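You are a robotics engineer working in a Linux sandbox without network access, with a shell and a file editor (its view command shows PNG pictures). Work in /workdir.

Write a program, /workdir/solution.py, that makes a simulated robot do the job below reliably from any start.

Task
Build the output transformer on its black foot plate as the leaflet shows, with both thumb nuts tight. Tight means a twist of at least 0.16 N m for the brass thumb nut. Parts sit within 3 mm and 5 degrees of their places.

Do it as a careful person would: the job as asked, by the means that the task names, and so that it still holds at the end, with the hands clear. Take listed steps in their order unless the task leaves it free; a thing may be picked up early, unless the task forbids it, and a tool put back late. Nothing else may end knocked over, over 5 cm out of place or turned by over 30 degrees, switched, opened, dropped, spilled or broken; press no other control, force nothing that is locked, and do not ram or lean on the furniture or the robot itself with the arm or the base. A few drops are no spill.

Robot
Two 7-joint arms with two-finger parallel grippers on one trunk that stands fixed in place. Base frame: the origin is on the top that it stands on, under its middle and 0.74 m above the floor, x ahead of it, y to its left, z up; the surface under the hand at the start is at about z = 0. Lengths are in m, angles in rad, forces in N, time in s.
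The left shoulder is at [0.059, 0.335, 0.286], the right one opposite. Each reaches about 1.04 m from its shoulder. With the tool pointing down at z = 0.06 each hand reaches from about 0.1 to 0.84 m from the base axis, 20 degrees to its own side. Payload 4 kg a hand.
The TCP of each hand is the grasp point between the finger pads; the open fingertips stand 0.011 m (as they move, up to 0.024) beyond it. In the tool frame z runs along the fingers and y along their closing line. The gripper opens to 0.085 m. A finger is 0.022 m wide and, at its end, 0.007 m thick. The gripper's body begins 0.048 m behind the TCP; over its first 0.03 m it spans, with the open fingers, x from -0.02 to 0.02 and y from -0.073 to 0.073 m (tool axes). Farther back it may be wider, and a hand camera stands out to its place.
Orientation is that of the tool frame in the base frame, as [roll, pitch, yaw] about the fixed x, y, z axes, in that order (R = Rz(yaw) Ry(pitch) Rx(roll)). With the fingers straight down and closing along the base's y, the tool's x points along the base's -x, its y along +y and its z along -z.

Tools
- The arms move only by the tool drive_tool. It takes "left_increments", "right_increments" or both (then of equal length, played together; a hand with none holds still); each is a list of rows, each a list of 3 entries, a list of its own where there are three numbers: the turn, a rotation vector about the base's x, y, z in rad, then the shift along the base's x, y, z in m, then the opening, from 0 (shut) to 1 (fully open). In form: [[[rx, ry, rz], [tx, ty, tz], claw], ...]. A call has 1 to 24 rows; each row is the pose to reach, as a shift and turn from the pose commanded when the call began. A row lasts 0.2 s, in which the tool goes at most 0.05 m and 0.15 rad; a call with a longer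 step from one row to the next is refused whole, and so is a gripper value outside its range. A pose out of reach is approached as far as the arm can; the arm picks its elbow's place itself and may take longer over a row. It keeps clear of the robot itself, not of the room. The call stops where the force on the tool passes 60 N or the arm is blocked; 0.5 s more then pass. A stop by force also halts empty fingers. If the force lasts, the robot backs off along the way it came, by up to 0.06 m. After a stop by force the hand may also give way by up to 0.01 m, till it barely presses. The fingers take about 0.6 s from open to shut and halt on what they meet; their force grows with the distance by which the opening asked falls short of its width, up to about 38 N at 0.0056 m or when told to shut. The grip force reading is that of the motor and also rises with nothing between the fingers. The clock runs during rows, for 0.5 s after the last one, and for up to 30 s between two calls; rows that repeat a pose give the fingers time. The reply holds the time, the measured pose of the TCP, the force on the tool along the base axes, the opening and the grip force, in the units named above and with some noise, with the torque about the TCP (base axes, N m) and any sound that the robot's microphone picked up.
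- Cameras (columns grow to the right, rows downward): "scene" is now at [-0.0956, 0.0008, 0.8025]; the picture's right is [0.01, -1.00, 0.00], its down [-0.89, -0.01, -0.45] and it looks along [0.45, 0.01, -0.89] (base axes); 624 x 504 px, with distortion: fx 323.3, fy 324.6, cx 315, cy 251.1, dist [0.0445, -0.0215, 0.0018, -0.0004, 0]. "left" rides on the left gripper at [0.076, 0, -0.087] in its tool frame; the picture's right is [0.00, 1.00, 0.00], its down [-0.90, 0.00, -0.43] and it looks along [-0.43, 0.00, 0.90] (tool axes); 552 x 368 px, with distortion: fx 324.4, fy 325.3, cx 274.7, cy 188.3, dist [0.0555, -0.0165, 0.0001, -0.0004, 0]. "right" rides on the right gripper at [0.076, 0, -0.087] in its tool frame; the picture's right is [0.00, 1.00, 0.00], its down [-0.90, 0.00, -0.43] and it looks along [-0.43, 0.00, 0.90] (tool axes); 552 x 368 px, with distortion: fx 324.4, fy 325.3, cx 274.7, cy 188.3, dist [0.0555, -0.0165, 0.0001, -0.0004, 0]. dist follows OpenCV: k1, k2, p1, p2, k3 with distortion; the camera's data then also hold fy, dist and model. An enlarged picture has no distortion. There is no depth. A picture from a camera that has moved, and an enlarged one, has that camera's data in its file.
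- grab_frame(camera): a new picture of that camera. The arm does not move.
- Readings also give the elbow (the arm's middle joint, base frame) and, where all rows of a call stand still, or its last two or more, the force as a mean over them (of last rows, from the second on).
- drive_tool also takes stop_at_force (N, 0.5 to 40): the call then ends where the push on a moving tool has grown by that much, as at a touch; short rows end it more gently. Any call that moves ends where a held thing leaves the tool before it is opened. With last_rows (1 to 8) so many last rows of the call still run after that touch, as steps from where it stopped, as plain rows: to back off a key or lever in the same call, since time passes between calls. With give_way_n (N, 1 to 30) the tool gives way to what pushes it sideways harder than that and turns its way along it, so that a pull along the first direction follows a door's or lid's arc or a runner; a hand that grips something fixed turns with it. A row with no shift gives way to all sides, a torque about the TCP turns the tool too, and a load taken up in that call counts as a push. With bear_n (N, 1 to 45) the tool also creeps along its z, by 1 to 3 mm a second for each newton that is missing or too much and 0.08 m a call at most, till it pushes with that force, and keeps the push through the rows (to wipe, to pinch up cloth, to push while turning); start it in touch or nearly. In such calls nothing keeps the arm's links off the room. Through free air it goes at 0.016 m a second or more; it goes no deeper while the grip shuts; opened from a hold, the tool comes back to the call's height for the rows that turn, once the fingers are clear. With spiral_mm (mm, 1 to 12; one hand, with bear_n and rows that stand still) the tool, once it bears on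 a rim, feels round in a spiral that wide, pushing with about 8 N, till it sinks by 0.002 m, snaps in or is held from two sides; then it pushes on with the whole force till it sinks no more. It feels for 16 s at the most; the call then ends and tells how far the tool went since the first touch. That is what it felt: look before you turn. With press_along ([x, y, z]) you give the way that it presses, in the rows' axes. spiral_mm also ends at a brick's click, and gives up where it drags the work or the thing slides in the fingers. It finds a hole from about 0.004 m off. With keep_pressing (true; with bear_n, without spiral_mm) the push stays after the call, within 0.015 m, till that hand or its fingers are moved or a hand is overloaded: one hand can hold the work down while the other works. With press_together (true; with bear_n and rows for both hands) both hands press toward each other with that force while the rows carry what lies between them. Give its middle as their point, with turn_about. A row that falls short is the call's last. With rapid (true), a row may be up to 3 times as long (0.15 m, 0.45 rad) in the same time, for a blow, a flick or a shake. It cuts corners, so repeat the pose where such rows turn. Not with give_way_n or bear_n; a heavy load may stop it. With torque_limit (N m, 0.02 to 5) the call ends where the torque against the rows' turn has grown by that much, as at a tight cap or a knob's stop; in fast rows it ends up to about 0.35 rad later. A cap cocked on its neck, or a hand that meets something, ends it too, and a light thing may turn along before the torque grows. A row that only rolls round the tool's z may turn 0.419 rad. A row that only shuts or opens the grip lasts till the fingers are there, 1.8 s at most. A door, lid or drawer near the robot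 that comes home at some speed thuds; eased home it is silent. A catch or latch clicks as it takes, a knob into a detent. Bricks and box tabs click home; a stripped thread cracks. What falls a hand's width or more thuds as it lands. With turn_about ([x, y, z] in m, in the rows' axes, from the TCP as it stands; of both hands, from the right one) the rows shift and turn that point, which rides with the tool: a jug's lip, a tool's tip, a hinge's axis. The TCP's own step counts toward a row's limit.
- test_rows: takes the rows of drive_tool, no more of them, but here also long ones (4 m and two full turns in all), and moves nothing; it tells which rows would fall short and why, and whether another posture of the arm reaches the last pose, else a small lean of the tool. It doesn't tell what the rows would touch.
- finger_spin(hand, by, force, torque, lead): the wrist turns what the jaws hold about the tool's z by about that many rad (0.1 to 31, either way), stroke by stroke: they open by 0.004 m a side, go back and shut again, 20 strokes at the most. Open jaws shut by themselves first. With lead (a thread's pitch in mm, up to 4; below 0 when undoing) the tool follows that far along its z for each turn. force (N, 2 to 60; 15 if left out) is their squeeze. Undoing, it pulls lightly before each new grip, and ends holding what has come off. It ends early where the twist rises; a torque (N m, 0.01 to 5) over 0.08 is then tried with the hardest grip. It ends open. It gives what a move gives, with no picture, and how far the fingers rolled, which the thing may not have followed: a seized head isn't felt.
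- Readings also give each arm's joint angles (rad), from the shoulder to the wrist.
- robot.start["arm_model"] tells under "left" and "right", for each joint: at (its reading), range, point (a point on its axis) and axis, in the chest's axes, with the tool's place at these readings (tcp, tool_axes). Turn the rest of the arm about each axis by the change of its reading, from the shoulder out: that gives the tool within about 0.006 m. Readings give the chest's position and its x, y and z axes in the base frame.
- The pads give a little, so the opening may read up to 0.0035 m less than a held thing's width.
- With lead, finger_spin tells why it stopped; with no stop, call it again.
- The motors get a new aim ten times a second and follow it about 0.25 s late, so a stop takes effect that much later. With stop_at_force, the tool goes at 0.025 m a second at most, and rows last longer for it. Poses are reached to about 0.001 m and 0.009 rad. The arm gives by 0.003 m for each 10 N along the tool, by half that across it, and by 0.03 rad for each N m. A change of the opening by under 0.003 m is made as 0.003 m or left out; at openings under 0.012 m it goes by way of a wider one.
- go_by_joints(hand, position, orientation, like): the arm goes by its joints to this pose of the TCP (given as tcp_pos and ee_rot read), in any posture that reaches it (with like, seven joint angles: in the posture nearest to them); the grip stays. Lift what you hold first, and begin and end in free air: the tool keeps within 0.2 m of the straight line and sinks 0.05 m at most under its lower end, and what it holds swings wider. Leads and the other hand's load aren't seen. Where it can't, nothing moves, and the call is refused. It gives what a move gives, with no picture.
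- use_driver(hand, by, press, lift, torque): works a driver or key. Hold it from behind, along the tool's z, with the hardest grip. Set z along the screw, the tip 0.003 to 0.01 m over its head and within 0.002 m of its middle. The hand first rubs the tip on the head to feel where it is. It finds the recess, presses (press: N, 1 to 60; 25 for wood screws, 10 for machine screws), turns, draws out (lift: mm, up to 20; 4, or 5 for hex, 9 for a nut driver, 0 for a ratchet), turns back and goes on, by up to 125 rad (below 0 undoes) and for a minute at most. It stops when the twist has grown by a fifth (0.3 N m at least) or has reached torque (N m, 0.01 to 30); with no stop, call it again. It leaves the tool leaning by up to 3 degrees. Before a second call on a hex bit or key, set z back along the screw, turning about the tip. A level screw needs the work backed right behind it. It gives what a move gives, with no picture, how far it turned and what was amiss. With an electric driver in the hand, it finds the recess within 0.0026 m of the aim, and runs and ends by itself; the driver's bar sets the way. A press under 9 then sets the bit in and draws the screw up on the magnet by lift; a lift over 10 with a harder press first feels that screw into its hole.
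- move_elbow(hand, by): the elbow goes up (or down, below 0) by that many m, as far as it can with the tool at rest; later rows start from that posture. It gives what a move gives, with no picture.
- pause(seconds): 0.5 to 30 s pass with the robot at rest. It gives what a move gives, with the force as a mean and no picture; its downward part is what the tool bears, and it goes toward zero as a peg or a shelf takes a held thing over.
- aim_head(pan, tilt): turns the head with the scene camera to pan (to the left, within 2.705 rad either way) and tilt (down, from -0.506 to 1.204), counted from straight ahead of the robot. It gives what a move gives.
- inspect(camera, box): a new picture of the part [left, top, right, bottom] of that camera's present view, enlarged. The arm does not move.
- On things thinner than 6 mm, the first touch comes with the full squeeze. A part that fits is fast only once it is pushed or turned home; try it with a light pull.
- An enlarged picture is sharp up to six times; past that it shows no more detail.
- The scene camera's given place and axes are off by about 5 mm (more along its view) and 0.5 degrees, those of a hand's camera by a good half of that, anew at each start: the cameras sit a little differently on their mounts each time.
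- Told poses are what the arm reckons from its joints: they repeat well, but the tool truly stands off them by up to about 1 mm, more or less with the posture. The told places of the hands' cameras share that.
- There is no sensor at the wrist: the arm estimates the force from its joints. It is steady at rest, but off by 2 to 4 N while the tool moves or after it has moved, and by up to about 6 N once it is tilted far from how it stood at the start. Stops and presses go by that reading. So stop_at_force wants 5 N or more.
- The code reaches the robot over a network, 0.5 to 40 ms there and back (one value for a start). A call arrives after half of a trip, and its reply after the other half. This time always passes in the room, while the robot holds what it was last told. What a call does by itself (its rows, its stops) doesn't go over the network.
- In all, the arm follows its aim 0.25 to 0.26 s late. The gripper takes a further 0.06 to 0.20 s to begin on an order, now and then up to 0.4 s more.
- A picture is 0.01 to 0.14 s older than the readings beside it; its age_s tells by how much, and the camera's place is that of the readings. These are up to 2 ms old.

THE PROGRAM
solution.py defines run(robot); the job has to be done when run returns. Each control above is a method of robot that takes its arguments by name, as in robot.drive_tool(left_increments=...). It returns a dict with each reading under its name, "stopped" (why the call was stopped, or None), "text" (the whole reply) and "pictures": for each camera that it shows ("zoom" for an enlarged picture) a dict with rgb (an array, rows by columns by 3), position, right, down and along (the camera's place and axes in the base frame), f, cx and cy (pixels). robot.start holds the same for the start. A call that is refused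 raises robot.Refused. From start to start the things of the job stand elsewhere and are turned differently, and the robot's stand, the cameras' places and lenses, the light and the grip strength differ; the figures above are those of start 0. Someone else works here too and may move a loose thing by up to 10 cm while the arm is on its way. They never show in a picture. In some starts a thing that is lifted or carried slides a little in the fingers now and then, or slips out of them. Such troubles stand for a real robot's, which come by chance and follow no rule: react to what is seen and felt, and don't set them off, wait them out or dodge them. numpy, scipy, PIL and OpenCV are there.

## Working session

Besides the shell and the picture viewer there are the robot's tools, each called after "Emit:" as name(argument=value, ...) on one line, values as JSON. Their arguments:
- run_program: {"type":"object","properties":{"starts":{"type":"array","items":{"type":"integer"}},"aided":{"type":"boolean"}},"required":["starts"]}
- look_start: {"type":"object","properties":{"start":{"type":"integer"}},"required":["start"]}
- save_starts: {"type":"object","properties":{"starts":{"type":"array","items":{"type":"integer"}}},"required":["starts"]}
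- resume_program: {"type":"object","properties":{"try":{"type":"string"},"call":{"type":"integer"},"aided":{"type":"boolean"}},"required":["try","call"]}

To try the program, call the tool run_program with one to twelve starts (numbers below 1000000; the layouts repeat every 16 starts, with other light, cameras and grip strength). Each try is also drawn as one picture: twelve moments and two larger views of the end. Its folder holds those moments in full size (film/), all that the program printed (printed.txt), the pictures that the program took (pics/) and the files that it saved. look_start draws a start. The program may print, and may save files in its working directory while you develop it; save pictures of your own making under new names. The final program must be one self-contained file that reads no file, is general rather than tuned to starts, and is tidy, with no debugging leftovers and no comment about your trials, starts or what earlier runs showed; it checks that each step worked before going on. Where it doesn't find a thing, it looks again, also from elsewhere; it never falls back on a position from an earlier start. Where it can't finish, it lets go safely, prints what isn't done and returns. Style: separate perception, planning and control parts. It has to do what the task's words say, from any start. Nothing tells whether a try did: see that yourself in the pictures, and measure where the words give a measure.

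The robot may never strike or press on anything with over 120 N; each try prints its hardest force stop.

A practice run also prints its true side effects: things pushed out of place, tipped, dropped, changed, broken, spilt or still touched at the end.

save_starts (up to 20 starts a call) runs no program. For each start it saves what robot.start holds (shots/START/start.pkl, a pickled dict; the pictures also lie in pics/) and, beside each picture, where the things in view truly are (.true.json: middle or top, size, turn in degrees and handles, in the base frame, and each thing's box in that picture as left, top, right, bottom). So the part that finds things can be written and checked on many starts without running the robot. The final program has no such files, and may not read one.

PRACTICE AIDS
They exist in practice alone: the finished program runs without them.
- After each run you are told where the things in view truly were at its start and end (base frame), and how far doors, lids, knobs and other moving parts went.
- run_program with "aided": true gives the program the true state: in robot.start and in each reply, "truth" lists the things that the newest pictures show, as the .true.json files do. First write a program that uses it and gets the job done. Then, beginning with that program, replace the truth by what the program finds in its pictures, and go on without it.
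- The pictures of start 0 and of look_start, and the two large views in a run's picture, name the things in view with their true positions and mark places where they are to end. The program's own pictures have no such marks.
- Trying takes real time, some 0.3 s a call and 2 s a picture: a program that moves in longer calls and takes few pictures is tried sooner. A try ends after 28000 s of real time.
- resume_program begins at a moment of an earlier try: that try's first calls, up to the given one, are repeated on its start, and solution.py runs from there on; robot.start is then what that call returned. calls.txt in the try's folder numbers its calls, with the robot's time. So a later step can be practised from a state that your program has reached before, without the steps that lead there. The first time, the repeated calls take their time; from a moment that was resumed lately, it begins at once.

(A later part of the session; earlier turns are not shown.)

```bash
cd /workdir; cat dev/hook.py; ls runs/033_start23; for s in 16 19 23; do echo == $s; grep -E "SPIN|spun|gap" runs/033_start$s/log.txt | cut -c1-220 | tail -50; done
```

```text
# ---- development hooks (not part of the final program)
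import pickle, time, traceback, os
np.set_printoptions(precision=2, suppress=True, linewidth=200)
DEV = dict(n=0, fits=[], t0=time.time(), link=None, truth={})
def _draw(view, shape, T, text):
    w = 480; s = w / view.rgb.shape[1]
    im = cv2.resize(np.clip(view.rgb, 0, 255).astype(np.uint8), None, fx=s, fy=s, interpolation=cv2.INTER_AREA)
    if T is not None:
        for u in outline(view, shape, T)[1]:
            cv2.circle(im, tuple(np.round(((u + .5) * s - .5) * 16).astype(int).tolist()), 10, (255, 0, 255), -1, cv2.LINE_AA, 4)
    cv2.putText(im, text, (2, 12), 0, .42, (0, 0, 0), 3); cv2.putText(im, text, (2, 12), 0, .42, (255, 255, 255), 1)
    os.makedirs('fits', exist_ok=True); cv2.imwrite('fits/%03d.jpg' % DEV['n'], im[..., ::-1]); DEV['n'] += 1
import builtins
def say(*a):
    with open('log.txt', 'a') as f: builtins.print('%6.1f' % DEV['link'].readings['t'], *a, file=f)
def print(*a, **k):
    say(*a)
    if not str(a[0]).startswith(' '): builtins.print(*[str(x)[:110] for x in a])
_depth = [0]
def _wrap_fit(name, get):
    f = globals()[name]
    def g(*a, **k):
        _depth[0] += 1; t = time.time()
        try: r = f(*a, **k)
        finally: _depth[0] -= 1
        if not _depth[0]:
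            shape, T0, views = get(a)
            n0 = DEV['n']; os.makedirs('args', exist_ok=True)
            with open('args/%03d.pkl' % n0, 'wb') as fh: _P(fh).dump((name, a, k, r))
            for v in views[:4]: _draw(v, shape, T0 if r is None else r.T, '%d %s q%.2f' % (DEV['n'], name, -1 if r is None else r.quality))
            if r is None: say('  ', name, '#%d' % n0, None)
            else: say('  ', name, '#%d' % n0, 'q%.2f' % r.quality + ('' if r.merit is None else ' m%.2f' % r.merit), 'at', r.T[:3, 3] * 1e3, 'moved', difference(r.T, T0) * 1e3, '%.1fs' % (time.time() - t))
        return r
    globals()[name] = g
_wrap_fit('refine', lambda a: (a[0], a[1], a[2]))
_wrap_fit('locate', lambda a: (a[0], a[1][len(a[1]) // 2], a[2]))
_wrap_fit('follow', lambda a: (a[0].shape, a[1], a[2][:1]))
_wrap_fit('find_known', lambda a: (a[0], a[1], a[2]))
_wrap_fit('find_near_seat', lambda a: (a[0].shape, a[1], a[2]))
_pick = pick_out
def pick_out(sights, world, *a):
    _depth[0] += 1; t = time.time(); before = list(world.loose)
    try: _pick(sights, world, *a)
    finally: _depth[0] -= 1
    say('   pick_out', a[:2], len(sights), '%.1fs' % (time.time() - t), [(p.kind.name, (p.T[:3, 3] * 1e3).round().tolist(), round(math.degrees(math.acos(min(1, p.T[2, 2]))))) for p in world.loose if p not in before], 'missing', [k.name for k in world.missing()])
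_forget = forget_moved
def forget_moved(views, world):
    _depth[0] += 1; before = list(world.loose)
    try: _forget(views, world)
    finally: _depth[0] -= 1
    say('   forgot', [(p.kind.name, (p.T[:3, 3] * 1e3).round().tolist()) for p in before if p not in world.loose])
_wrap_fit('find_in_hand', lambda a: (a[0].shape, a[1], a[2]))
_call = Link.call
def _logged(self, name, **k):
    DEV['link'] = self; DEV['calls'] = DEV.get('calls', 0) + 1
    q0 = self.readings.get(str(k.get('hand')) + '_joint angles')
    try: r = _call(self, name, **k)
    except Setback:
        say('   REFUSED', name, q0, {a: np.array(b) for a, b in k.items()}); DEV['calls'] -= 1; raise
    if name == 'finger_spin': say('   SPIN', k['hand'][0], 'q3,7', np.array(q0)[[2, 6]], '->', np.array(r[k['hand'] + '_joint angles'])[[2, 6]], 'elbow', np.array(r[k['hand'] + '_elbow']), 'strokes', r['strokes'], r['fingers rolled'], np.array(r[k['hand'] + '_tcp_pos']) * 1e3, r['stopped'] or '')
    for t in r.get('truth', []): DEV['truth'][(t['name'], tuple(t['centre']))] = t
    if name in ('drive_tool', 'go_by_joints', 'finger_spin'):
        h = k.get('hand') or ('left' if 'left_increments' in k else 'right')
        opts = {a: b for a, b in k.items() if a in ('stop_at_force', 'bear_n', 'spiral_mm')}
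        if name != 'finger_spin' and r['stopped'] or opts or VERBOSE or (name == 'drive_tool' and abs(r[h + '_joint angles'][2]) > .7):
            say('     [%d]' % DEV['calls'], name, h[0], opts or '', np.array(r[h + '_tcp_pos']) * 1e3, 'F', r[h + '_ft_force'], 'w', r[h + '_grip_width'], np.array(r[h + '_joint angles']) if VERBOSE or abs(r[h + '_joint angles'][2]) > .25 else 'q3 %.2f' % r[h + '_joint angles'][2], r['stopped'] or '')
    return r
Link.call = _logged
_plan = Planner.plan
def _plan_logged(self, part, goals, lean, shunned):
    t = time.time(); g = _plan(self, part, goals, lean, shunned)
    say('   plan', part.kind.name, len(goals), None if g is None else (g.arm.side, 'cost %.2f' % g.cost, 'tilt %.0f' % math.degrees(tilt_of(g.tool)), 'yaw %.0f' % math.degrees(heading(g.tool)), 'open %.0f' % (g.opening * 1e3), (inverse(g.tool) @ part.T)[:3, 3] * 1e3), '%.1fs' % (time.time() - t))
    return g
Planner.plan = _plan_logged
_init = Setback.__init__
def _setback(self, *a):
    _init(self, *a); say('!! SETBACK', *a)
Setback.__init__ = _setback
VERBOSE = False
_CONST = {n: v for n, v in list(globals().items()) if isinstance(v, (Kind, Shape))}
View.__getstate__ = lambda self: {**self.__dict__, 'cache': {}}
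View.__copy__ = lambda self: (lambda v: (v.__dict__.update(self.__dict__), v)[1])(View.__new__(View))
class _P(pickle.Pickler):
    def persistent_id(self, o):
        if isinstance(o, Step): return ('step', STEPS.index(o))
        if isinstance(o, (Kind, Shape)):
            for n, v in _CONST.items():
                if v is o: return ('c', n)
                if isinstance(v, Kind) and v.shape is o: return ('s', n)
        if o is DEV['link'].robot: return ('robot', '')
        if isinstance(o, np.ndarray) and o.dtype == np.float32 and o.ndim == 3 and o.shape[2] == 3 and o.shape[0] > 300: return ('png', cv2.imencode('.png', np.clip(o + .5, 0, 255).astype(np.uint8))[1].tobytes())
        if isinstance(o, np.ndarray) and o.dtype == np.float32 and o.ndim == 2 and o.shape[0] > 300: return ('png', cv2.imencode('.png', o.astype(np.uint8))[1].tobytes())
        if isinstance(o, type) and globals().get(o.__name__) is o and o.__module__ == Kind.__module__: return ('t', o.__name__)
class _U(pickle.Unpickler):
    def persistent_load(self, k):
        if k[0] == 'png': return cv2.imdecode(np.frombuffer(k[1], np.uint8), -1).astype(np.float32)
        return STEPS[k[1]] if k[0] == 'step' else DEV['robot'] if k[0] == 'robot' else globals()[k[1]].shape if k[0] == 's' else globals()[k[1]]
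def save_state(b, tag):
    with open('state_%s_%d.pkl' % (tag, DEV['calls']), 'wb') as f: _P(f).dump(b)
def load_state(robot, path):
    DEV['robot'] = robot; b = _U(open(path, 'rb')).load(); b.world.__dict__.setdefault('last_seen', {}); DEV['link'] = b.pilot.link; b.pilot.link.readings = robot.start; DEV['calls'] = int(path[:-4].split('_')[-1])
    return b

def _staged(name):
    f = getattr(Builder, name)
    def g(self, *a):
        tag = STEPS.index(a[0]) if a else 14
        say('STEP', tag, a[0].kind.name if a else name, DEV['calls']); save_state(self, tag)
        return f(self, *a)
    setattr(Builder, name, g)
_staged('advance'); _staged('fasten')
_run = run
RESUME = None
def run(robot):
    try:
        if RESUME and robot.start['t'] > 0:
            DEV['robot'] = robot
            b = load_state(robot, min(RESUME, key=lambda p: abs(_U(open(p, 'rb')).load().pilot.link.readings['t'] - robot.start['t'])))
            try: b.build()
            except Setback as e: print('gave up', e)
            b.stand_down()
        else: _run(robot)
    except Exception:
        say(traceback.format_exc()); print(traceback.format_exc().splitlines()[-1])
    print('sim %.0f s, real %.0f s' % (DEV['link'].readings['t'], time.time() - DEV['t0']))
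args
calls.txt
film
film.png
fits
log.txt
pics
printed.txt
solution.py
state_0_118.pkl
state_0_140.pkl
state_0_74.pkl
state_0_95.pkl
state_10_604.pkl
state_11_638.pkl
state_12_680.pkl
state_13_737.pkl
state_14_794.pkl
state_1_175.pkl
state_2_209.pkl
state_2_227.pkl
state_2_242.pkl
state_2_257.pkl
state_2_300.pkl
state_3_352.pkl
state_4_386.pkl
state_5_422.pkl
state_6_457.pkl
state_7_492.pkl
state_8_526.pkl
state_9_568.pkl
== 16
 819.7    spun 3 None 18.816
 840.2    gap 3.7 -1.04
 880.6    SPIN l q3,7 [ 0.01 -1.68] -> [-0.63  0.62] elbow [0.25 0.15 0.62] strokes 2 2.688 [ 250.  -112.7  145.3] 
 897.1    SPIN l q3,7 [ 0.08 -1.64] -> [-0.62  0.63] elbow [0.25 0.16 0.62] strokes 2 2.688 [ 250.4 -112.2  145. ] 
 914.0    SPIN l q3,7 [ 0.09 -1.62] -> [-0.62  0.64] elbow [0.25 0.16 0.62] strokes 2 2.688 [ 250.3 -112.9  144.6] 
 931.1    SPIN l q3,7 [ 0.1  -1.62] -> [-0.61  0.65] elbow [0.25 0.15 0.62] strokes 2 2.688 [ 250.2 -112.7  144. ] 
 947.9    SPIN l q3,7 [ 0.1  -1.62] -> [-0.6   0.65] elbow [0.24 0.15 0.62] strokes 2 2.688 [ 250.  -113.1  143.7] 
 964.8    SPIN l q3,7 [ 0.11 -1.62] -> [-0.59  0.65] elbow [0.24 0.15 0.62] strokes 2 2.688 [ 250.7 -112.3  143.4] 
 981.6    SPIN l q3,7 [ 0.12 -1.61] -> [-0.59  0.65] elbow [0.24 0.15 0.62] strokes 2 2.688 [ 250.1 -112.9  143.1] 
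 982.6    spun 3 None 18.816
1003.6    gap 3.2 -2.02
1015.6    SPIN l q3,7 [ 0.01 -1.67] -> [-0.55  0.31] elbow [0.24 0.15 0.62] strokes 2 2.339 [ 250.3 -112.6  142.6] 
1031.2    SPIN l q3,7 [ 0.07 -1.63] -> [-0.54  0.34] elbow [0.24 0.15 0.62] strokes 2 2.339 [ 250.4 -112.7  142.4] 
1046.8    SPIN l q3,7 [ 0.09 -1.63] -> [-0.53  0.33] elbow [0.23 0.15 0.62] strokes 2 2.339 [ 250.  -113.5  142.2] 
1062.4    SPIN l q3,7 [ 0.09 -1.62] -> [-0.52  0.34] elbow [0.23 0.15 0.62] strokes 2 2.339 [ 250.2 -113.   141.7] 
1077.7    SPIN l q3,7 [ 0.1  -1.62] -> [-0.52  0.34] elbow [0.23 0.15 0.62] strokes 2 2.339 [ 250.1 -112.8  141.5] 
1093.3    SPIN l q3,7 [ 0.1  -1.61] -> [-0.51  0.34] elbow [0.23 0.15 0.62] strokes 2 2.339 [ 250.1 -113.1  141.2] 
1109.0    SPIN l q3,7 [ 0.11 -1.62] -> [-0.5   0.34] elbow [0.23 0.15 0.62] strokes 2 2.339 [ 249.9 -112.9  140.5] 
1109.9    spun 2.6 None 16.373
1123.7    gap 0.5 -2.02
1138.8    SPIN l q3,7 [-0.03 -1.11] -> [-0.76  1.15] elbow [0.24 0.24 0.66] strokes 2 2.688 [249.9   2.8 143.2] 
1155.7    SPIN l q3,7 [-0.06 -1.11] -> [-0.76  1.14] elbow [0.24 0.24 0.66] strokes 2 2.688 [250.4   3.1 142.7] 
1172.5    SPIN l q3,7 [-0.06 -1.12] -> [-0.76  1.13] elbow [0.24 0.24 0.66] strokes 2 2.688 [249.6   3.  142.4] 
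1189.0    SPIN l q3,7 [-0.06 -1.13] -> [-0.77  1.13] elbow [0.24 0.24 0.66] strokes 2 2.688 [249.7   2.8 141.7] 
1205.8    SPIN l q3,7 [-0.07 -1.11] -> [-0.77  1.14] elbow [0.24 0.24 0.66] strokes 2 2.688 [250.2   3.1 141.4] 
1222.3    SPIN l q3,7 [-0.06 -1.12] -> [-0.77  1.13] elbow [0.24 0.24 0.65] strokes 2 2.688 [249.1   2.7 141. ] 
1238.8    SPIN l q3,7 [-0.06 -1.13] -> [-0.78  1.13] elbow [0.24 0.24 0.66] strokes 2 2.688 [250.4   3.6 140.7] 
1239.7    spun 3 None 18.816
1254.1    gap 0.6 -1.04
1265.1    SPIN l q3,7 [-0.02 -1.11] -> [-0.7   0.99] elbow [0.23 0.24 0.66] strokes 2 2.513 [250.2   3.4 140.2] 
1282.5    SPIN l q3,7 [-0.05 -1.11] -> [-0.71  0.99] elbow [0.23 0.24 0.66] strokes 2 2.513 [249.7   2.  139.5] 
1301.4    SPIN l q3,7 [-0.05 -1.12] -> [-0.71  0.98] elbow [0.23 0.24 0.66] strokes 2 2.513 [249.6   2.5 139.8] 
1319.6    SPIN l q3,7 [-0.05 -1.12] -> [-0.71  0.97] elbow [0.23 0.24 0.66] strokes 2 2.513 [250.    2.3 139.5] 
1337.9    SPIN l q3,7 [-0.05 -1.12] -> [-0.72  0.98] elbow [0.23 0.24 0.66] strokes 2 2.513 [249.9   1.3 139.3] 
1338.8    spun 2 None 12.565
1352.4    gap 0.0 -1.04
1367.3    SPIN l q3,7 [ 0.01 -1.68] -> [-0.59  0.47] elbow [0.25 0.15 0.62] strokes 2 2.513 [ 249.6 -114.2  140.5] 
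1385.6    SPIN l q3,7 [ 0.08 -1.64] -> [-0.55  0.5 ] elbow [0.24 0.15 0.62] strokes 2 2.513 [ 249.7 -113.5  140.9] 
1403.9    SPIN l q3,7 [ 0.12 -1.61] -> [-0.54  0.49] elbow [0.24 0.15 0.62] strokes 2 2.513 [ 249.4 -113.8  140.2] 
1421.5    SPIN l q3,7 [ 0.12 -1.61] -> [-0.55  0.5 ] elbow [0.24 0.15 0.62] strokes 2 2.513 [ 249.4 -113.5  140.3] 
1438.3    SPIN l q3,7 [ 0.12 -1.61] -> [-0.54  0.5 ] elbow [0.24 0.15 0.62] strokes 2 2.513 [ 249.5 -112.8  139.2] 
1439.3    spun 2 None 12.565
1452.8    gap 0.4 -2.02
1468.9    SPIN l q3,7 [-0.01 -1.1 ] -> [-0.71  0.99] elbow [0.23 0.24 0.66] strokes 2 2.513 [250.7   2.3 140. ] 
1487.2    SPIN l q3,7 [-0.05 -1.11] -> [-0.71  0.99] elbow [0.23 0.24 0.66] strokes 2 2.513 [250.3   2.1 139.5] 
1504.7    SPIN l q3,7 [-0.05 -1.12] -> [-0.71  0.99] elbow [0.23 0.24 0.66] strokes 2 2.513 [250.9   2.6 139.7] 
1523.0    SPIN l q3,7 [-0.05 -1.12] -> [-0.72  0.98] elbow [0.23 0.24 0.66] strokes 2 2.513 [250.7   2.4 139.2] 
1540.4    SPIN l q3,7 [-0.05 -1.12] -> [-0.72  0.98] elbow [0.23 0.24 0.66] strokes 2 2.513 [250.8   2.5 138.8] 
1541.3    spun 2 None 12.565
1555.0    gap 0.0 -1.04
== 19
 854.1    spun 3 None 18.816
 876.3    gap 3.4 -2.55
 918.8    SPIN l q3,7 [ 0.06 -1.95] -> [-0.53  0.48] elbow [0.18 0.31 0.69] strokes 2 2.688 [300.2 138.3 145.4] 
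 935.3    SPIN l q3,7 [ 0.08 -1.94] -> [-0.51  0.48] elbow [0.18 0.31 0.69] strokes 2 2.688 [300.  137.2 144.2] 
 952.0    SPIN l q3,7 [ 0.09 -1.95] -> [-0.5   0.48] elbow [0.17 0.31 0.69] strokes 2 2.688 [299.9 138.4 144. ] 
 968.8    SPIN l q3,7 [ 0.1  -1.94] -> [-0.48  0.49] elbow [0.17 0.3  0.69] strokes 2 2.688 [299.8 138.3 144.3] 
 985.6    SPIN l q3,7 [ 0.12 -1.94] -> [-0.47  0.49] elbow [0.17 0.3  0.69] strokes 2 2.688 [299.6 138.6 143.9] 
1002.4    SPIN l q3,7 [ 0.12 -1.92] -> [-0.47  0.49] elbow [0.17 0.3  0.69] strokes 2 2.688 [299.8 137.9 143. ] 
1019.3    SPIN l q3,7 [ 0.13 -1.94] -> [-0.46  0.49] elbow [0.17 0.3  0.69] strokes 2 2.688 [299.7 137.8 142.5] 
1020.2    spun 3 None 18.816
1040.3    gap 3.2 -2.61
1053.6    SPIN l q3,7 [ 0.03 -1.96] -> [-0.43  0.15] elbow [0.17 0.3  0.69] strokes 2 2.339 [299.6 138.5 142.7] 
1069.2    SPIN l q3,7 [ 0.09 -1.94] -> [-0.42  0.14] elbow [0.17 0.3  0.69] strokes 2 2.339 [299.4 137.5 142.3] 
1084.7    SPIN l q3,7 [ 0.1  -1.93] -> [-0.41  0.17] elbow [0.17 0.3  0.69] strokes 2 2.339 [299.7 137.4 142.1] 
1100.4    SPIN l q3,7 [ 0.11 -1.94] -> [-0.4   0.16] elbow [0.17 0.3  0.69] strokes 2 2.339 [299.4 138.2 142. ] 
1115.7    SPIN l q3,7 [ 0.12 -1.91] -> [-0.4   0.18] elbow [0.17 0.3  0.69] strokes 2 2.339 [299.7 138.  141.5] 
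1131.2    SPIN l q3,7 [ 0.13 -1.93] -> [-0.39  0.17] elbow [0.17 0.3  0.69] strokes 2 2.339 [300.  137.3 141.3] 
1146.8    SPIN l q3,7 [ 0.13 -1.91] -> [-0.38  0.18] elbow [0.17 0.3  0.69] strokes 2 2.339 [299.7 137.8 141.1] 
1147.7    spun 2.6 None 16.373
1160.8    gap 0.8 -2.61
1179.4    SPIN r q3,7 [-0.05  2.46] -> [0.14 0.04] elbow [ 0.17 -0.02  0.55] strokes 2 2.513 [300.1 253.5 142.9] 
1195.3    SPIN r q3,7 [-0.41  2.31] -> [-0.02 -0.03] elbow [ 0.2  -0.03  0.55] strokes 2 2.513 [300.4 253.6 142.5] 
1211.5    SPIN r q3,7 [-0.57  2.23] -> [-0.09 -0.07] elbow [ 0.2  -0.03  0.54] strokes 2 2.513 [299.7 253.1 141.9] 
1227.6    SPIN r q3,7 [-0.63  2.21] -> [-0.11 -0.07] elbow [ 0.21 -0.03  0.54] strokes 2 2.513 [300.5 253.5 141.8] 
1243.8    SPIN r q3,7 [-0.64  2.2 ] -> [-0.11 -0.08] elbow [ 0.21 -0.03  0.54] strokes 2 2.513 [300.2 252.8 141.1] 
1260.0    SPIN r q3,7 [-0.65  2.2 ] -> [-0.12 -0.08] elbow [ 0.21 -0.03  0.54] strokes 2 2.513 [300.9 252.4 140.7] 
1275.9    SPIN r q3,7 [-0.65  2.21] -> [-0.12 -0.08] elbow [ 0.21 -0.03  0.54] strokes 2 2.513 [300.2 252.6 140.3] 
1276.8    spun 2.8 None 17.591
1291.1    gap 0.9 -2.55
1301.8    SPIN r q3,7 [-0.05  2.47] -> [0.14 0.04] elbow [ 0.17 -0.02  0.54] strokes 2 2.513 [300.8 253.6 140. ] 
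1319.2    SPIN r q3,7 [-0.41  2.3 ] -> [-0.05 -0.05] elbow [ 0.2  -0.03  0.54] strokes 2 2.513 [300.5 253.7 139.1] 
1336.5    SPIN r q3,7 [-0.59  2.22] -> [-0.11 -0.08] elbow [ 0.2  -0.03  0.54] strokes 2 2.513 [300.2 253.9 138.5] 
1353.9    SPIN r q3,7 [-0.64  2.2 ] -> [-0.12 -0.08] elbow [ 0.21 -0.03  0.54] strokes 2 2.513 [300.3 253.5 138.2] 
1371.3    SPIN r q3,7 [-0.65  2.2 ] -> [-0.12 -0.08] elbow [ 0.21 -0.03  0.54] strokes 2 2.513 [301.3 253.4 138.2] 
1372.2    spun 2 None 12.565
1385.9    gap 0.1 -2.55
1404.7    SPIN l q3,7 [ 0.   -1.98] -> [-0.5   0.29] elbow [0.18 0.3  0.69] strokes 2 2.513 [300.  137.7 139.6] 
1421.5    SPIN l q3,7 [ 0.08 -1.94] -> [-0.45  0.32] elbow [0.18 0.3  0.69] strokes 2 2.513 [300.  137.8 139.5] 
1438.6    SPIN l q3,7 [ 0.13 -1.92] -> [-0.44  0.32] elbow [0.18 0.3  0.69] strokes 2 2.513 [299.8 138.3 139.1] 
1456.3    SPIN l q3,7 [ 0.14 -1.92] -> [-0.43  0.33] elbow [0.18 0.3  0.69] strokes 2 2.513 [299.9 137.6 139. ] 
1473.7    SPIN l q3,7 [ 0.14 -1.9 ] -> [-0.43  0.34] elbow [0.18 0.3  0.69] strokes 2 2.513 [299.6 138.  138.2] 
1474.6    spun 2 None 12.565
1487.8    gap 0.2 -2.61
1508.8    SPIN r q3,7 [-0.06  2.46] -> [ 0.03 -0.01] elbow [ 0.19 -0.02  0.55] strokes 2 2.513 [300.4 253.  139.8] 
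1526.2    SPIN r q3,7 [-0.53  2.26] -> [-0.08 -0.05] elbow [ 0.2  -0.03  0.54] strokes 2 2.513 [300.5 253.5 139.3] 
1543.8    SPIN r q3,7 [-0.62  2.21] -> [-0.1  -0.07] elbow [ 0.2  -0.03  0.55] strokes 2 2.513 [300.4 252.9 138.6] 
1562.0    SPIN r q3,7 [-0.64  2.21] -> [-0.1  -0.07] elbow [ 0.2  -0.03  0.55] strokes 2 2.513 [300.6 253.  138.4] 
1579.4    SPIN r q3,7 [-0.64  2.2 ] -> [-0.11 -0.07] elbow [ 0.21 -0.03  0.54] strokes 2 2.513 [300.5 253.  138. ] 
1580.3    spun 2 None 12.565
1594.0    gap 0.4 -2.55
== 23
1064.6    SPIN r q3,7 [-0.04  1.37] -> [ 0.32 -1.14] elbow [ 0.11 -0.05  0.59] strokes 2 2.688 [249.9 202.8 146.4] 
1081.5    SPIN r q3,7 [-0.37  1.2 ] -> [ 0.17 -1.19] elbow [ 0.14 -0.05  0.59] strokes 2 2.688 [250.3 202.8 146. ] 
1098.0    SPIN r q3,7 [-0.51  1.13] -> [ 0.1  -1.25] elbow [ 0.15 -0.06  0.59] strokes 2 2.688 [249.2 203.  145.2] 
1114.8    SPIN r q3,7 [-0.57  1.09] -> [ 0.09 -1.24] elbow [ 0.15 -0.06  0.59] strokes 2 2.688 [250.3 202.8 145. ] 
1131.7    SPIN r q3,7 [-0.58  1.09] -> [ 0.09 -1.25] elbow [ 0.15 -0.06  0.59] strokes 2 2.688 [249.9 202.8 144.6] 
1148.5    SPIN r q3,7 [-0.59  1.09] -> [ 0.08 -1.25] elbow [ 0.15 -0.06  0.59] strokes 2 2.688 [249.7 202.7 144.1] 
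1165.4    SPIN r q3,7 [-0.59  1.08] -> [ 0.08 -1.25] elbow [ 0.15 -0.06  0.6 ] strokes 2 2.688 [249.5 202.8 144.2] 
1166.3    spun 3 None 18.816
1188.3    gap 3.4 -2.7
1231.2    SPIN r q3,7 [-0.01  0.96] -> [ 0.39 -1.5 ] elbow [ 0.1  -0.12  0.65] strokes 2 2.688 [248.7  85.7 146.4] 
1247.8    SPIN r q3,7 [-0.35  0.76] -> [ 0.23 -1.59] elbow [ 0.12 -0.13  0.65] strokes 2 2.688 [248.8  86.8 146.7] 
1264.6    SPIN r q3,7 [-0.49  0.66] -> [ 0.17 -1.65] elbow [ 0.13 -0.13  0.65] strokes 2 2.688 [249.3  86.4 146.1] 
1281.5    SPIN r q3,7 [-0.55  0.62] -> [ 0.16 -1.65] elbow [ 0.13 -0.13  0.65] strokes 2 2.688 [248.5  87.2 145.5] 
1298.3    SPIN r q3,7 [-0.56  0.62] -> [ 0.15 -1.65] elbow [ 0.13 -0.13  0.65] strokes 2 2.688 [249.6  86.1 145.2] 
1315.2    SPIN r q3,7 [-0.56  0.61] -> [ 0.14 -1.66] elbow [ 0.13 -0.13  0.65] strokes 2 2.688 [248.9  87.4 144.8] 
1332.0    SPIN r q3,7 [-0.57  0.61] -> [ 0.14 -1.66] elbow [ 0.13 -0.13  0.65] strokes 2 2.688 [248.8  87.2 144.5] 
1333.0    spun 3 None 18.816
1354.7    gap 3.0 -2.44
1368.0    SPIN r q3,7 [0.   0.96] -> [ 0.36 -1.35] elbow [ 0.11 -0.12  0.65] strokes 2 2.513 [248.4  86.8 142.9] 
1384.3    SPIN r q3,7 [-0.31  0.76] -> [ 0.21 -1.44] elbow [ 0.13 -0.12  0.65] strokes 2 2.513 [248.8  86.4 142.1] 
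1400.5    SPIN r q3,7 [-0.48  0.67] -> [ 0.13 -1.48] elbow [ 0.14 -0.13  0.65] strokes 2 2.513 [249.3  86.6 142.4] 
1416.8    SPIN r q3,7 [-0.54  0.63] -> [ 0.12 -1.49] elbow [ 0.14 -0.13  0.65] strokes 2 2.513 [248.9  86.6 141.3] 
1433.1    SPIN r q3,7 [-0.55  0.62] -> [ 0.11 -1.49] elbow [ 0.14 -0.13  0.65] strokes 2 2.513 [249.5  86.2 140.9] 
1449.4    SPIN r q3,7 [-0.56  0.61] -> [ 0.11 -1.49] elbow [ 0.14 -0.13  0.65] strokes 2 2.513 [249.   86.6 140.7] 
1450.3    spun 2.4 None 15.078
1464.2    gap 0.8 -2.44
1478.5    SPIN r q3,7 [-0.04  1.38] -> [ 0.28 -0.96] elbow [ 0.12 -0.05  0.59] strokes 2 2.513 [250.  202.5 142.2] 
1494.8    SPIN r q3,7 [-0.35  1.21] -> [ 0.14 -1.03] elbow [ 0.14 -0.06  0.59] strokes 2 2.513 [250.  202.5 142.4] 
1511.0    SPIN r q3,7 [-0.5   1.13] -> [ 0.07 -1.07] elbow [ 0.15 -0.06  0.59] strokes 2 2.513 [249.1 202.4 141.7] 
1527.3    SPIN r q3,7 [-0.56  1.09] -> [ 0.06 -1.08] elbow [ 0.15 -0.06  0.59] strokes 2 2.513 [250.3 202.6 141.6] 
1543.5    SPIN r q3,7 [-0.56  1.08] -> [ 0.05 -1.09] elbow [ 0.15 -0.06  0.59] strokes 2 2.513 [249.8 202.5 141.2] 
1559.8    SPIN r q3,7 [-0.57  1.09] -> [ 0.05 -1.09] elbow [ 0.15 -0.06  0.6 ] strokes 2 2.513 [249.1 202.4 140.6] 
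1576.0    SPIN r q3,7 [-0.58  1.08] -> [ 0.04 -1.09] elbow [ 0.16 -0.06  0.59] strokes 2 2.513 [249.7 202.7 140.2] 
1576.9    spun 2.8 None 17.591
1591.1    gap 0.7 -2.7
1602.2    SPIN r q3,7 [-0.05  1.38] -> [ 0.27 -0.96] elbow [ 0.12 -0.05  0.59] strokes 2 2.513 [249.7 202.4 140.1] 
1623.4    SPIN r q3,7 [-0.36  1.2 ] -> [-0.27  0.83] elbow [ 0.2  -0.07  0.59] strokes 2 0.297 [249.8 202.7 140. ] the twist at the wrist rose to the torque asked for
1624.3    spun 2 the twist at the wrist rose to the torque asked for 2.81
1632.7    gap 0.1 -2.7
1646.7    SPIN r q3,7 [0.01 0.96] -> [ 0.37 -1.34] elbow [ 0.1  -0.11  0.64] strokes 2 2.513 [249.2  86.8 140.3] 
1664.3    SPIN r q3,7 [-0.3   0.77] -> [ 0.2  -1.45] elbow [ 0.13 -0.12  0.65] strokes 2 2.513 [249.   86.7 140.6] 
1687.3    SPIN r q3,7 [-0.48  0.65] -> [-0.22 -0.2 ] elbow [ 0.18 -0.15  0.65] strokes 2 0.855 [249.5  87.  140.3] the twist at the wrist rose to the torque asked for
1688.3    spun 2 the twist at the wrist rose to the torque asked for 5.881
1698.2    gap 0.3 -2.44
1717.7    SPIN r q3,7 [-0.06  1.37] -> [0.05 0.93] elbow [ 0.15 -0.06  0.59] strokes 2 0.367 [250.4 202.2 139. ] the twist at the wrist rose to the torque asked for
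1718.7    spun 2 the twist at the wrist rose to the torque asked for 0.367
1726.3    gap 0.4 -2.7
```

```bash
cd /workdir; cat runs/033_start23/printed.txt; grep -n "" runs/033_start23/log.txt | sed -n 1,150p | cut -c1-230
```

```text
Setback: the right arm stopped short: stopped in row 4 (right hand): the held thing left the tool; the command
Setback: the left arm stopped short: stopped (left hand): the held thing left the tool; the commanded pose is 
Setback: the red coil can't be pinned down
The transformer is built and both thumb nuts are tight.
sim 1731 s, real 1624 s
1:   8.3    locate #0 q0.79 at [303.39 156.62   1.43] moved [-106.61  506.62    1.43    8.83    7.9   305.71] 0.4s
2:   9.8    refine #1 q0.83 at [302.37 155.71   1.37] moved [-1.02 -0.91  1.37  8.9   8.49 -0.49] 0.0s
3:   9.8    locate #2 q0.88 at [418.45 761.06  11.95] moved [ -40.68 -146.46   -1.05  -27.52    1.31  -31.34] 0.1s
4:   9.8    locate #3 q0.99 at [417.23 750.17  13.46] moved [-42.75  -7.35   0.46  -8.36  -9.32  -7.51] 0.0s
5:   9.8    locate #4 q0.63 at [419.02 565.92  13.6 ] moved [-41.81 -41.6    0.6   -1.71  -5.53   7.93] 0.0s
6:   9.8    locate #5 q0.50 at [420.82 537.    14.13] moved [-40.87  79.47   1.13  11.15  -4.82  39.43] 0.0s
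7:   9.8    locate #6 q0.58 at [485.24 372.06  11.95] moved [ 22.7   64.53  -1.05 -29.58   3.85 -25.26] 0.1s
8:   9.8    locate #7 q0.99 at [485.65 167.14  14.9 ] moved [22.26  9.61  1.9  -7.96 10.08 11.29] 0.0s
9:   9.8    locate #8 q0.48 at [486.68  88.36  15.86] moved [22.44 80.83  2.86  1.57  3.93 21.76] 0.0s
10:   9.8    locate #9 q0.84 at [241.53 154.61   1.2 ] moved [-1.87 -1.67  1.2  -1.33 -6.03 -0.58] 0.2s
11:  23.8    locate #10 q0.69 at [249.86 142.25   3.41] moved [  8.34 -12.37   3.41  -4.83  -2.55  -1.63] 0.2s
12:  26.1    locate #11 q0.82 at [250.8  143.11   4.88] moved [  9.27 -11.5    4.88  -4.85  -0.24  -2.86] 0.2s
13:  32.3    locate #12 q0.77 at [251.92 142.6    3.35] moved [ 10.39 -12.02   3.35  -1.29  -0.52  -3.93] 0.2s
14:  38.5    locate #13 q0.83 at [250.16 145.6    3.97] moved [ 8.63 -9.01  3.97 -0.02  1.04 -1.9 ] 0.2s
15:  40.5    locate #14 q0.85 at [248.92 145.85   3.69] moved [ 7.39 -8.76  3.69  0.11  2.9  -3.4 ] 0.3s
16:  40.5    refine #15 q0.68 at [250.26 144.08  -0.63] moved [ 0.19  0.   -0.51 -1.57 -2.43  1.16] 0.0s
17:  40.5    refine #16 q0.82 at [250.07 144.06   0.62] moved [ 0.   -0.02  0.74 -2.33  0.9  -0.94] 0.0s
18:  40.5    refine #17 q0.77 at [249.89 144.26  -0.61] moved [-0.17  0.18 -0.49  0.68  0.92 -1.28] 0.0s
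19:  40.5    refine #18 q0.83 at [250.04 144.15  -0.02] moved [-0.02  0.07  0.1  -1.48  0.03  0.61] 0.0s
20:  40.5    refine #19 q0.85 at [250.06 144.05  -0.04] moved [-0.01 -0.03  0.08  0.08  0.49 -0.41] 0.0s
21:  56.4    locate #20 q0.74 at [251.05 143.97  -5.36] moved [ 0.98 -0.13 -5.31 -3.57 -8.8  -8.32] 0.3s
22:  58.1    locate #21 q0.80 at [251.98 144.47  -4.18] moved [ 1.92  0.37 -4.14  3.39 -9.47 -6.85] 0.2s
23:  63.4    locate #22 q0.67 at [250.66 143.76  -5.08] moved [ 0.6  -0.34 -5.04  1.94 -6.24 -9.41] 0.6s
24:  67.7    locate #23 q0.80 at [250.49 145.21  -3.82] moved [ 0.43  1.11 -3.78 -9.68  2.13 -8.71] 0.2s
25:  70.5    locate #24 q0.77 at [251.15 144.84  -4.64] moved [ 1.08  0.74 -4.6  -5.46 -0.28 -9.85] 0.2s
26:  70.5    refine #25 q0.74 at [250.68 144.31  -0.92] moved [-0.07 -0.38 -0.76 -3.2  -0.79  0.51] 0.1s
27:  70.5    refine #26 q0.80 at [250.72 145.05   0.16] moved [-0.04  0.36  0.32  1.32 -1.74  0.92] 0.0s
28:  70.5    refine #27 q0.67 at [250.66 144.18  -0.97] moved [-0.1  -0.52 -0.81 -2.59 -2.5   0.2 ] 0.1s
29:  70.5    refine #28 q0.80 at [250.4  144.52   0.63] moved [ -0.36  -0.18   0.79 -11.25  -0.4   -0.48] 0.0s
30:  70.5    refine #29 q0.77 at [251.12 144.69  -0.2 ] moved [ 0.36 -0.01 -0.04 -3.53 -3.14 -1.01] 0.1s
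31:  75.7    refine #30 q0.83 at [303.69 156.43  -0.35] moved [-6.71 11.91 -0.34  3.13  0.42  4.66] 0.0s
32:  75.7    locate #31 q0.88 at [427.85 748.36  10.61] moved [ -40.91 -146.52   -1.47  -29.84    0.56  -32.95] 0.1s
33:  75.7    locate #32 q0.98 at [426.57 737.57  12.16] moved [-42.52  -7.32  -0.13 -10.34  -9.33  -8.93] 0.0s
34:  75.7    locate #33 q0.64 at [426.93 553.62  12.79] moved [-42.48 -41.27   0.3   -1.07  -7.77   3.6 ] 0.0s
35:  75.7    locate #34 q0.49 at [428.18 527.82  12.41] moved [-41.56  82.93  -0.29  11.72  -6.74  22.07] 0.0s
36:  75.7    locate #35 q0.64 at [489.29 259.86  15.6 ] moved [ 19.23 -35.03   2.69  -4.3    3.63  20.01] 0.0s
37:  75.7    locate #36 q0.99 at [492.52 154.43  15.21] moved [22.13  9.54  2.09 -9.14 10.6  10.93] 0.0s
38:  75.7    locate #37 q0.50 at [493.22  74.53  16.3 ] moved [22.5  79.65  2.98  2.76  3.59 22.58] 0.0s
39:  75.7    refine #38 q0.69 at [310.64 142.83  -1.69] moved [ 0.24 -1.7  -1.68  1.78  5.46  0.85] 0.6s
40:  75.7    forgot []
41:  75.7    pick_out (0, 0.88) 9 86.6s [('red coil', [154.0, 235.0, 12.0], 16), ('yellow coil', [259.0, 395.0, 15.0], 0), ('terminal board', [385.0, 55.0, 25.0], 0), ('thumb nut', [437.0, -26.0, 16.0], 0), ('thumb nut', [174.0, 1
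42: 111.8    follow #42 q0.99 m1.10 at [215.04 240.75  17.  ] moved [ 1.45 -1.76 -0.   -0.38 -0.37  0.  ] 0.7s
43: 112.9    follow #43 q0.95 m1.06 at [214.91 241.4   17.  ] moved [-0.13  0.65  0.    0.65  0.64 -0.  ] 0.3s
44: 112.9    follow #44 q0.98 m1.09 at [214.97 241.05  17.  ] moved [ 0.06 -0.35 -0.   -0.62 -0.38  0.  ] 0.5s
45: 123.0    follow #45 q0.90 m1.07 at [ 394.7  -117.67   24.42] moved [-0.86  0.53  0.    0.63  3.2  -0.38] 0.1s
46: 124.4    follow #46 q0.78 m0.93 at [ 394.57 -117.49   24.42] moved [-0.13  0.19  0.   -0.11 -0.03  2.93] 1.5s
47: 124.4    follow #47 q0.84 m1.00 at [ 394.64 -117.59   24.42] moved [ 0.07 -0.1   0.   -0.52  0.06 -1.77] 0.2s
48: 131.8    follow #48 q0.87 m1.17 at [322.08 498.69   5.5 ] moved [ 1.47 -0.86 -0.    1.25 -0.04  0.66] 0.5s
49: 133.4    follow #49 q0.77 m1.03 at [321.84 498.88   5.5 ] moved [-0.24  0.19 -0.   -0.58  0.64  1.43] 0.3s
50: 133.4    follow #50 q0.82 m1.10 at [321.94 498.78   5.5 ] moved [ 0.1  -0.1   0.    0.61 -0.46 -0.72] 0.8s
51: 133.4    pick_out (1, 0.82) 9 40.2s [('core', [130.0, 69.0, 14.0], 91)] missing []
52: 163.2    follow #51 q0.94 m1.04 at [132.56  67.81  12.  ] moved [  2.27  -1.04  -1.53 -27.73  15.4   -1.6 ] 0.4s
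53: 164.8    follow #52 q0.96 m1.06 at [133.07  67.59  12.  ] moved [ 0.51 -0.23  0.   -1.28  0.73  0.1 ] 0.3s
54: 164.8    follow #53 q0.95 m1.05 at [132.82  67.68  12.  ] moved [-0.25  0.09 -0.   -0.05  0.42  0.13] 0.5s
55: 164.8 STEP 0 core 74
56: 164.8    plan core 1 None 0.0s
57: 164.8    plan core 32 None 0.0s
58: 164.8    plan core 32 ('right', 'cost 0.53', 'tilt 0', 'yaw 92', 'open 68', array([-8.  ,  0.  , 15.74])) 0.4s
59: 176.3    follow #54 q0.95 m1.06 at [132.78  67.55  12.  ] moved [-0.04 -0.13  0.   -1.05 -3.47 -0.97] 0.4s
60: 176.3    plan core 1 None 0.0s
61: 176.3    plan core 32 None 0.0s
62: 176.3    plan core 32 ('right', 'cost 0.44', 'tilt 0', 'yaw 92', 'open 68', array([-8.  ,  0.  , 15.74])) 0.3s
63: 178.3    follow #55 q0.93 m1.03 at [132.47  67.88  12.  ] moved [-0.31  0.33  0.    1.11 -0.19  0.41] 0.4s
64: 178.3    follow #56 q0.95 m1.05 at [132.63  67.7   12.  ] moved [ 0.16 -0.18  0.   -1.25 -0.16 -0.16] 0.4s
65: 181.9      [84] drive_tool r {'stop_at_force': 9} [131.8  75.7  27.6] F [-1.0, -0.6, 0.6] w 0.0679 q3 -0.04 
66: 186.0    find_in_hand #57 q0.95 at [-7.69  0.2  15.61] moved [-0.04  0.2  -0.1  -0.77  0.35 -2.59] 0.2s
67: 186.0    plan core 1 None 0.0s
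68: 186.0    plan core 32 ('left', 'cost 5.07', 'tilt 53', 'yaw -133', 'open 68', array([ 0.  ,  0.  , 18.74])) 3.0s
69: 193.5      [91] drive_tool r {'stop_at_force': 7} [275.3 -14.3  44.3] F [-1.6, -0.9, -5.8] w 0.056 q3 -0.02 
70: 195.1      [92] drive_tool r {'stop_at_force': 7} [275.3 -13.2  36.8] F [-1.8, 0.2, -7.0] w 0.056 q3 -0.02 
71: 199.0 STEP 0 core 95
72: 199.0    plan core 1 None 0.0s
73: 199.0    plan core 32 ('left', 'cost 5.07', 'tilt 53', 'yaw -133', 'open 68', array([ 0.  ,  0.  , 18.74])) 2.2s
74: 217.3    follow #58 q0.92 m1.02 at [271.52 -19.26  21.  ] moved [ 1.52  0.74 -0.21  3.99  1.01  1.1 ] 0.6s
75: 217.3    plan core 1 None 0.0s
76: 217.3    plan core 32 ('left', 'cost 4.78', 'tilt 53', 'yaw -133', 'open 68', array([-0.  , -0.  , 18.74])) 3.0s
77: 221.4    follow #59 q0.91 m1.01 at [271.6  -19.32  21.  ] moved [ 0.07 -0.06 -0.    1.05 -0.27  0.26] 0.3s
78: 221.4    follow #60 q0.92 m1.02 at [271.56 -19.29  21.  ] moved [-0.04  0.03  0.   -0.36  0.16 -0.11] 0.4s
79: 224.9      [104] drive_tool l {'stop_at_force': 9} [281.3  -8.5  32.8] F [0.2, 1.6, 0.6] w 0.0684 q3 -0.13 
80: 229.4    find_in_hand #61 q0.96 at [ 0.27 -1.02 20.09] moved [ 0.54 -1.02  0.77  2.71  1.94 -2.93] 0.2s
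81: 229.4    plan core 1 None 0.0s
82: 229.4    plan core 32 None 0.1s
83: 229.4    plan core 1 None 0.0s
84: 229.4    plan core 32 ('right', 'cost 7.66', 'tilt 30', 'yaw 135', 'open 36', array([ 0.  ,  0.  , 20.12])) 0.7s
85: 242.8      [114] drive_tool l {'stop_at_force': 7} [260.4 -27.5  74.5] F [1.8, 0.6, -5.6] w 0.056 q3 0.03 
86: 244.2      [115] drive_tool l {'stop_at_force': 7} [260.  -28.8  67.3] F [0.7, 0.6, -2.7] w 0.056 q3 0.03 
87: 247.8 STEP 0 core 118
88: 247.8    plan core 1 None 0.0s
89: 247.8    plan core 32 ('right', 'cost 7.66', 'tilt 30', 'yaw 135', 'open 36', array([ 0.  ,  0.  , 20.12])) 1.0s
90: 259.4    follow #62 q0.92 m1.03 at [269.34 -19.84  51.  ] moved [-0.66  0.16 -0.   -0.89 -2.05 -1.73] 0.3s
91: 259.4    plan core 1 None 0.0s
92: 259.4    plan core 32 ('right', 'cost 7.57', 'tilt 30', 'yaw 135', 'open 36', array([-0.  ,  0.  , 20.12])) 0.5s
93: 261.2    follow #63 q0.96 m1.06 at [269.4  -19.77  51.  ] moved [ 0.06  0.07  0.   -0.14  0.47  0.12] 0.2s
94: 261.2    follow #64 q0.94 m1.04 at [269.35 -19.78  51.  ] moved [-0.04 -0.01  0.   -0.28 -0.55 -0.06] 0.8s
95: 264.5      [128] drive_tool r {'stop_at_force': 9} [262.7 -12.5  68.7] F [-1.3, -1.2, -0.8] w 0.0365 q3 0.02 
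96: 268.3    find_in_hand #65 q0.89 at [ 0.86  0.35 18.24] moved [  0.49   0.35  -1.68  -1.37 -13.6   -4.04] 0.2s
97: 268.3    plan core 1 ('right', 'cost 0.13', 'tilt 0', 'yaw 135', 'open 36', array([-0.  ,  0.  , 20.12])) 0.2s
98: 279.3      [136] drive_tool r {'stop_at_force': 7} [280.8 -31.7  52.6] F [-1.9, 3.5, -6.5] w 0.0241 q3 -0.07 
99: 280.8      [137] drive_tool r {'stop_at_force': 7} [281.8 -31.6  46. ] F [-3.5, 3.4, 0.5] w 0.0241 q3 -0.07 
100: 285.1 STEP 0 core 140
101: 285.1    plan core 1 ('right', 'cost 0.19', 'tilt 0', 'yaw 135', 'open 36', array([-0.  ,  0.  , 20.12])) 0.3s
102: 292.0    follow #66 q0.95 m1.06 at [270.82 -19.18  37.  ] moved [  0.82   0.82  -0.    -2.87   0.31 -10.09] 0.4s
103: 292.0    plan core 1 ('right', 'cost 0.09', 'tilt 0', 'yaw 134', 'open 36', array([-0.  ,  0.  , 20.12])) 0.1s
104: 293.4    follow #67 q0.93 m1.03 at [270.6  -18.97  37.  ] moved [-0.21  0.22 -0.    2.42  0.16  0.53] 0.5s
105: 293.4    follow #68 q0.94 m1.05 at [270.71 -19.08  37.  ] moved [ 0.11 -0.11  0.   -1.63  0.25 -0.43] 0.6s
106: 297.3      [148] drive_tool r {'stop_at_force': 9} [271.5 -19.1  56.5] F [-0.8, 0.2, -0.6] w 0.0365 q3 -0.04 
107: 300.9    find_in_hand #69 q0.97 at [ 0.84  0.41 20.82] moved [ 0.26  0.41 -0.19 -0.05  0.6  -1.5 ] 0.5s
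108: 306.1    find_known #70 q0.73 at [250.56 144.49   0.36] moved [ 0.16  0.1   0.42 -0.74  1.16 -0.05] 0.7s
109: 306.1    find_in_hand #72 q0.90 at [ 0.87  0.37 21.26] moved [ 0.02 -0.04  0.43  2.61 -1.92  2.97] 0.3s
110: 310.0    find_in_hand #73 q0.91 at [ 1.    0.33 20.49] moved [ 0.13 -0.04 -0.76 -4.01  1.62 -0.45] 0.3s
111: 311.0    aim error [-0.08  0.06  0.14  0.54  4.81 -3.29]
112: 311.0    find_in_hand #74 q0.89 at [ 1.09  0.83 20.61] moved [0.09 0.5  0.12 1.04 1.49 0.09] 0.5s
113: 312.1    aim error [-0.63  0.07 -0.4  -2.2   4.28 -3.24]
114: 312.1    find_in_hand #75 q0.89 at [ 0.99  0.04 20.52] moved [-0.05 -0.53 -0.03  0.88 -0.77  0.99] 0.9s
115: 313.1    aim error [-0.24  0.32  0.46 -1.44  4.11 -2.77]
116: 314.9      [166] drive_tool r {'stop_at_force': 7} [250.5 144.   63.8] F [0.7, -0.9, -4.9] w 0.0241 q3 -0.04 
117: 315.6      [167] drive_tool r {'stop_at_force': 7} [250.6 144.   63.7] F [1.3, -0.9, -3.7] w 0.0241 q3 -0.05 
118: 323.4    find_known #76 q0.81 at [250.71 144.95  43.06] moved [ 0.14  0.37 -0.3  -0.98 -1.35  0.73] 0.5s
119: 323.4    seated core 0.81 [ 0.14  0.37 -0.3  -0.98 -1.35  0.73]
120: 323.4 STEP 1 washer 175
121: 323.4    plan washer 1 ('right', 'cost 0.10', 'tilt 3', 'yaw 89', 'open 60', array([-0. ,  0. , 16.3])) 0.1s
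122: 326.9    follow #78 q0.90 m1.07 at [ 225.4  -117.7    24.28] moved [ 4.25 -1.61 -7.07 56.19 -2.72 26.98] 0.2s
123: 326.9    plan washer 1 ('right', 'cost 0.12', 'tilt 0', 'yaw 90', 'open 60', array([-0. ,  0. , 16.3])) 0.3s
124: 328.7    follow #79 q0.88 m1.05 at [ 225.14 -116.99   24.28] moved [-0.25  0.71  0.    1.14  0.07  0.58] 0.5s
125: 328.7    follow #80 q0.86 m1.02 at [ 225.29 -117.33   24.28] moved [ 0.15 -0.34  0.   -0.86 -0.59 -0.13] 0.8s
126: 331.9      [182] drive_tool r {'stop_at_force': 9} [ 226.6 -116.9   40.4] F [-2.4, -0.4, -0.1] w 0.06 q3 -0.04 
127: 336.4    find_in_hand #81 q0.81 at [ 0.38  0.6  15.1 ] moved [  0.57   0.6   -0.83 -25.4   -0.16  -3.96] 0.2s
128: 340.8    find_known #82 q0.76 at [250.6  144.78  42.82] moved [-0.11 -0.18 -0.24 -0.54  0.22  0.08] 0.5s
129: 340.8    find_in_hand #84 q0.83 at [ 0.34  0.81 15.41] moved [-0.04  0.21  0.31  2.4  -0.61  0.3 ] 0.2s
130: 343.8    find_in_hand #85 q0.77 at [ 0.39  0.25 14.68] moved [ 0.05 -0.56 -0.74 -0.4   0.22  1.94] 0.7s
131: 345.0    aim error [-0.2   0.2  -1.12 -1.48  2.3   0.9 ]
132: 345.0    find_in_hand #86 q0.77 at [ 0.42  0.26 15.18] moved [ 0.03  0.01  0.51 -1.38 -0.27 -0.14] 0.4s
133: 346.2    aim error [ 0.71 -0.55  0.63  9.65 -4.    0.84]
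134: 346.2    find_in_hand #87 q0.74 at [ 0.57  0.3  14.9 ] moved [ 0.16  0.04 -0.02  0.22  2.36 -0.38] 1.1s
135: 347.4    aim error [-0.38 -0.07  0.12 -2.13 -6.08  0.71]
136: 349.1      [200] drive_tool r {'stop_at_force': 7} [251.2 144.6  80.8] F [0.6, -0.1, 0.5] w 0.0481 q3 -0.04 
137: 351.7      [201] drive_tool r {'stop_at_force': 7} [250.5 144.6  45.5] F [-0.4, -0.7, 4.9] w 0.0481 q3 -0.04 
138: 358.9    find_known #88 q0.74 at [250.53 144.37  31.29] moved [-0.08 -0.36  1.37 -0.02 -0.93 -2.79] 0.3s
139: 358.9    seated washer 0.74 [-0.08 -0.36  1.37 -0.02 -0.93 -2.79]
140: 358.9    find_near_seat #90 None
141: 358.9 STEP 2 red coil 209
142: 358.9    plan red coil 1 None 0.0s
143: 358.9    plan red coil 32 ('right', 'cost 1.80', 'tilt 7', 'yaw 0', 'open 66', array([ 0.  ,  0.  , 16.16])) 0.3s
144: 366.2    follow #92 q0.75 m1.01 at [155.31 234.11  10.99] moved [ 1.63 -1.03 -0.9   5.75 33.93  8.37] 0.2s
145: 366.2    plan red coil 1 None 0.0s
146: 366.2    plan red coil 32 ('right', 'cost 1.70', 'tilt 8', 'yaw 1', 'open 66', array([ 0.  ,  0.  , 16.16])) 0.1s
147: 368.0    follow #93 q0.90 m1.20 at [154.63 234.23  10.86] moved [-0.68  0.12 -0.14  2.8  -0.48 -0.92] 0.2s
148: 368.0    follow #94 q0.83 m1.11 at [154.93 234.19  10.78] moved [ 0.3  -0.04 -0.07 -0.8   0.49  0.62] 0.3s
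149: 371.2      [216] drive_tool r {'stop_at_force': 9} [157.3 234.6  27.1] F [-0.9, -0.1, 1.3] w 0.0664 q3 -0.03 
150: 375.1    find_in_hand #95 q0.93 at [ 0.04 -0.22 16.91] moved [-0.38 -0.22  0.34  4.1  -0.08 -0.12] 0.3s
```

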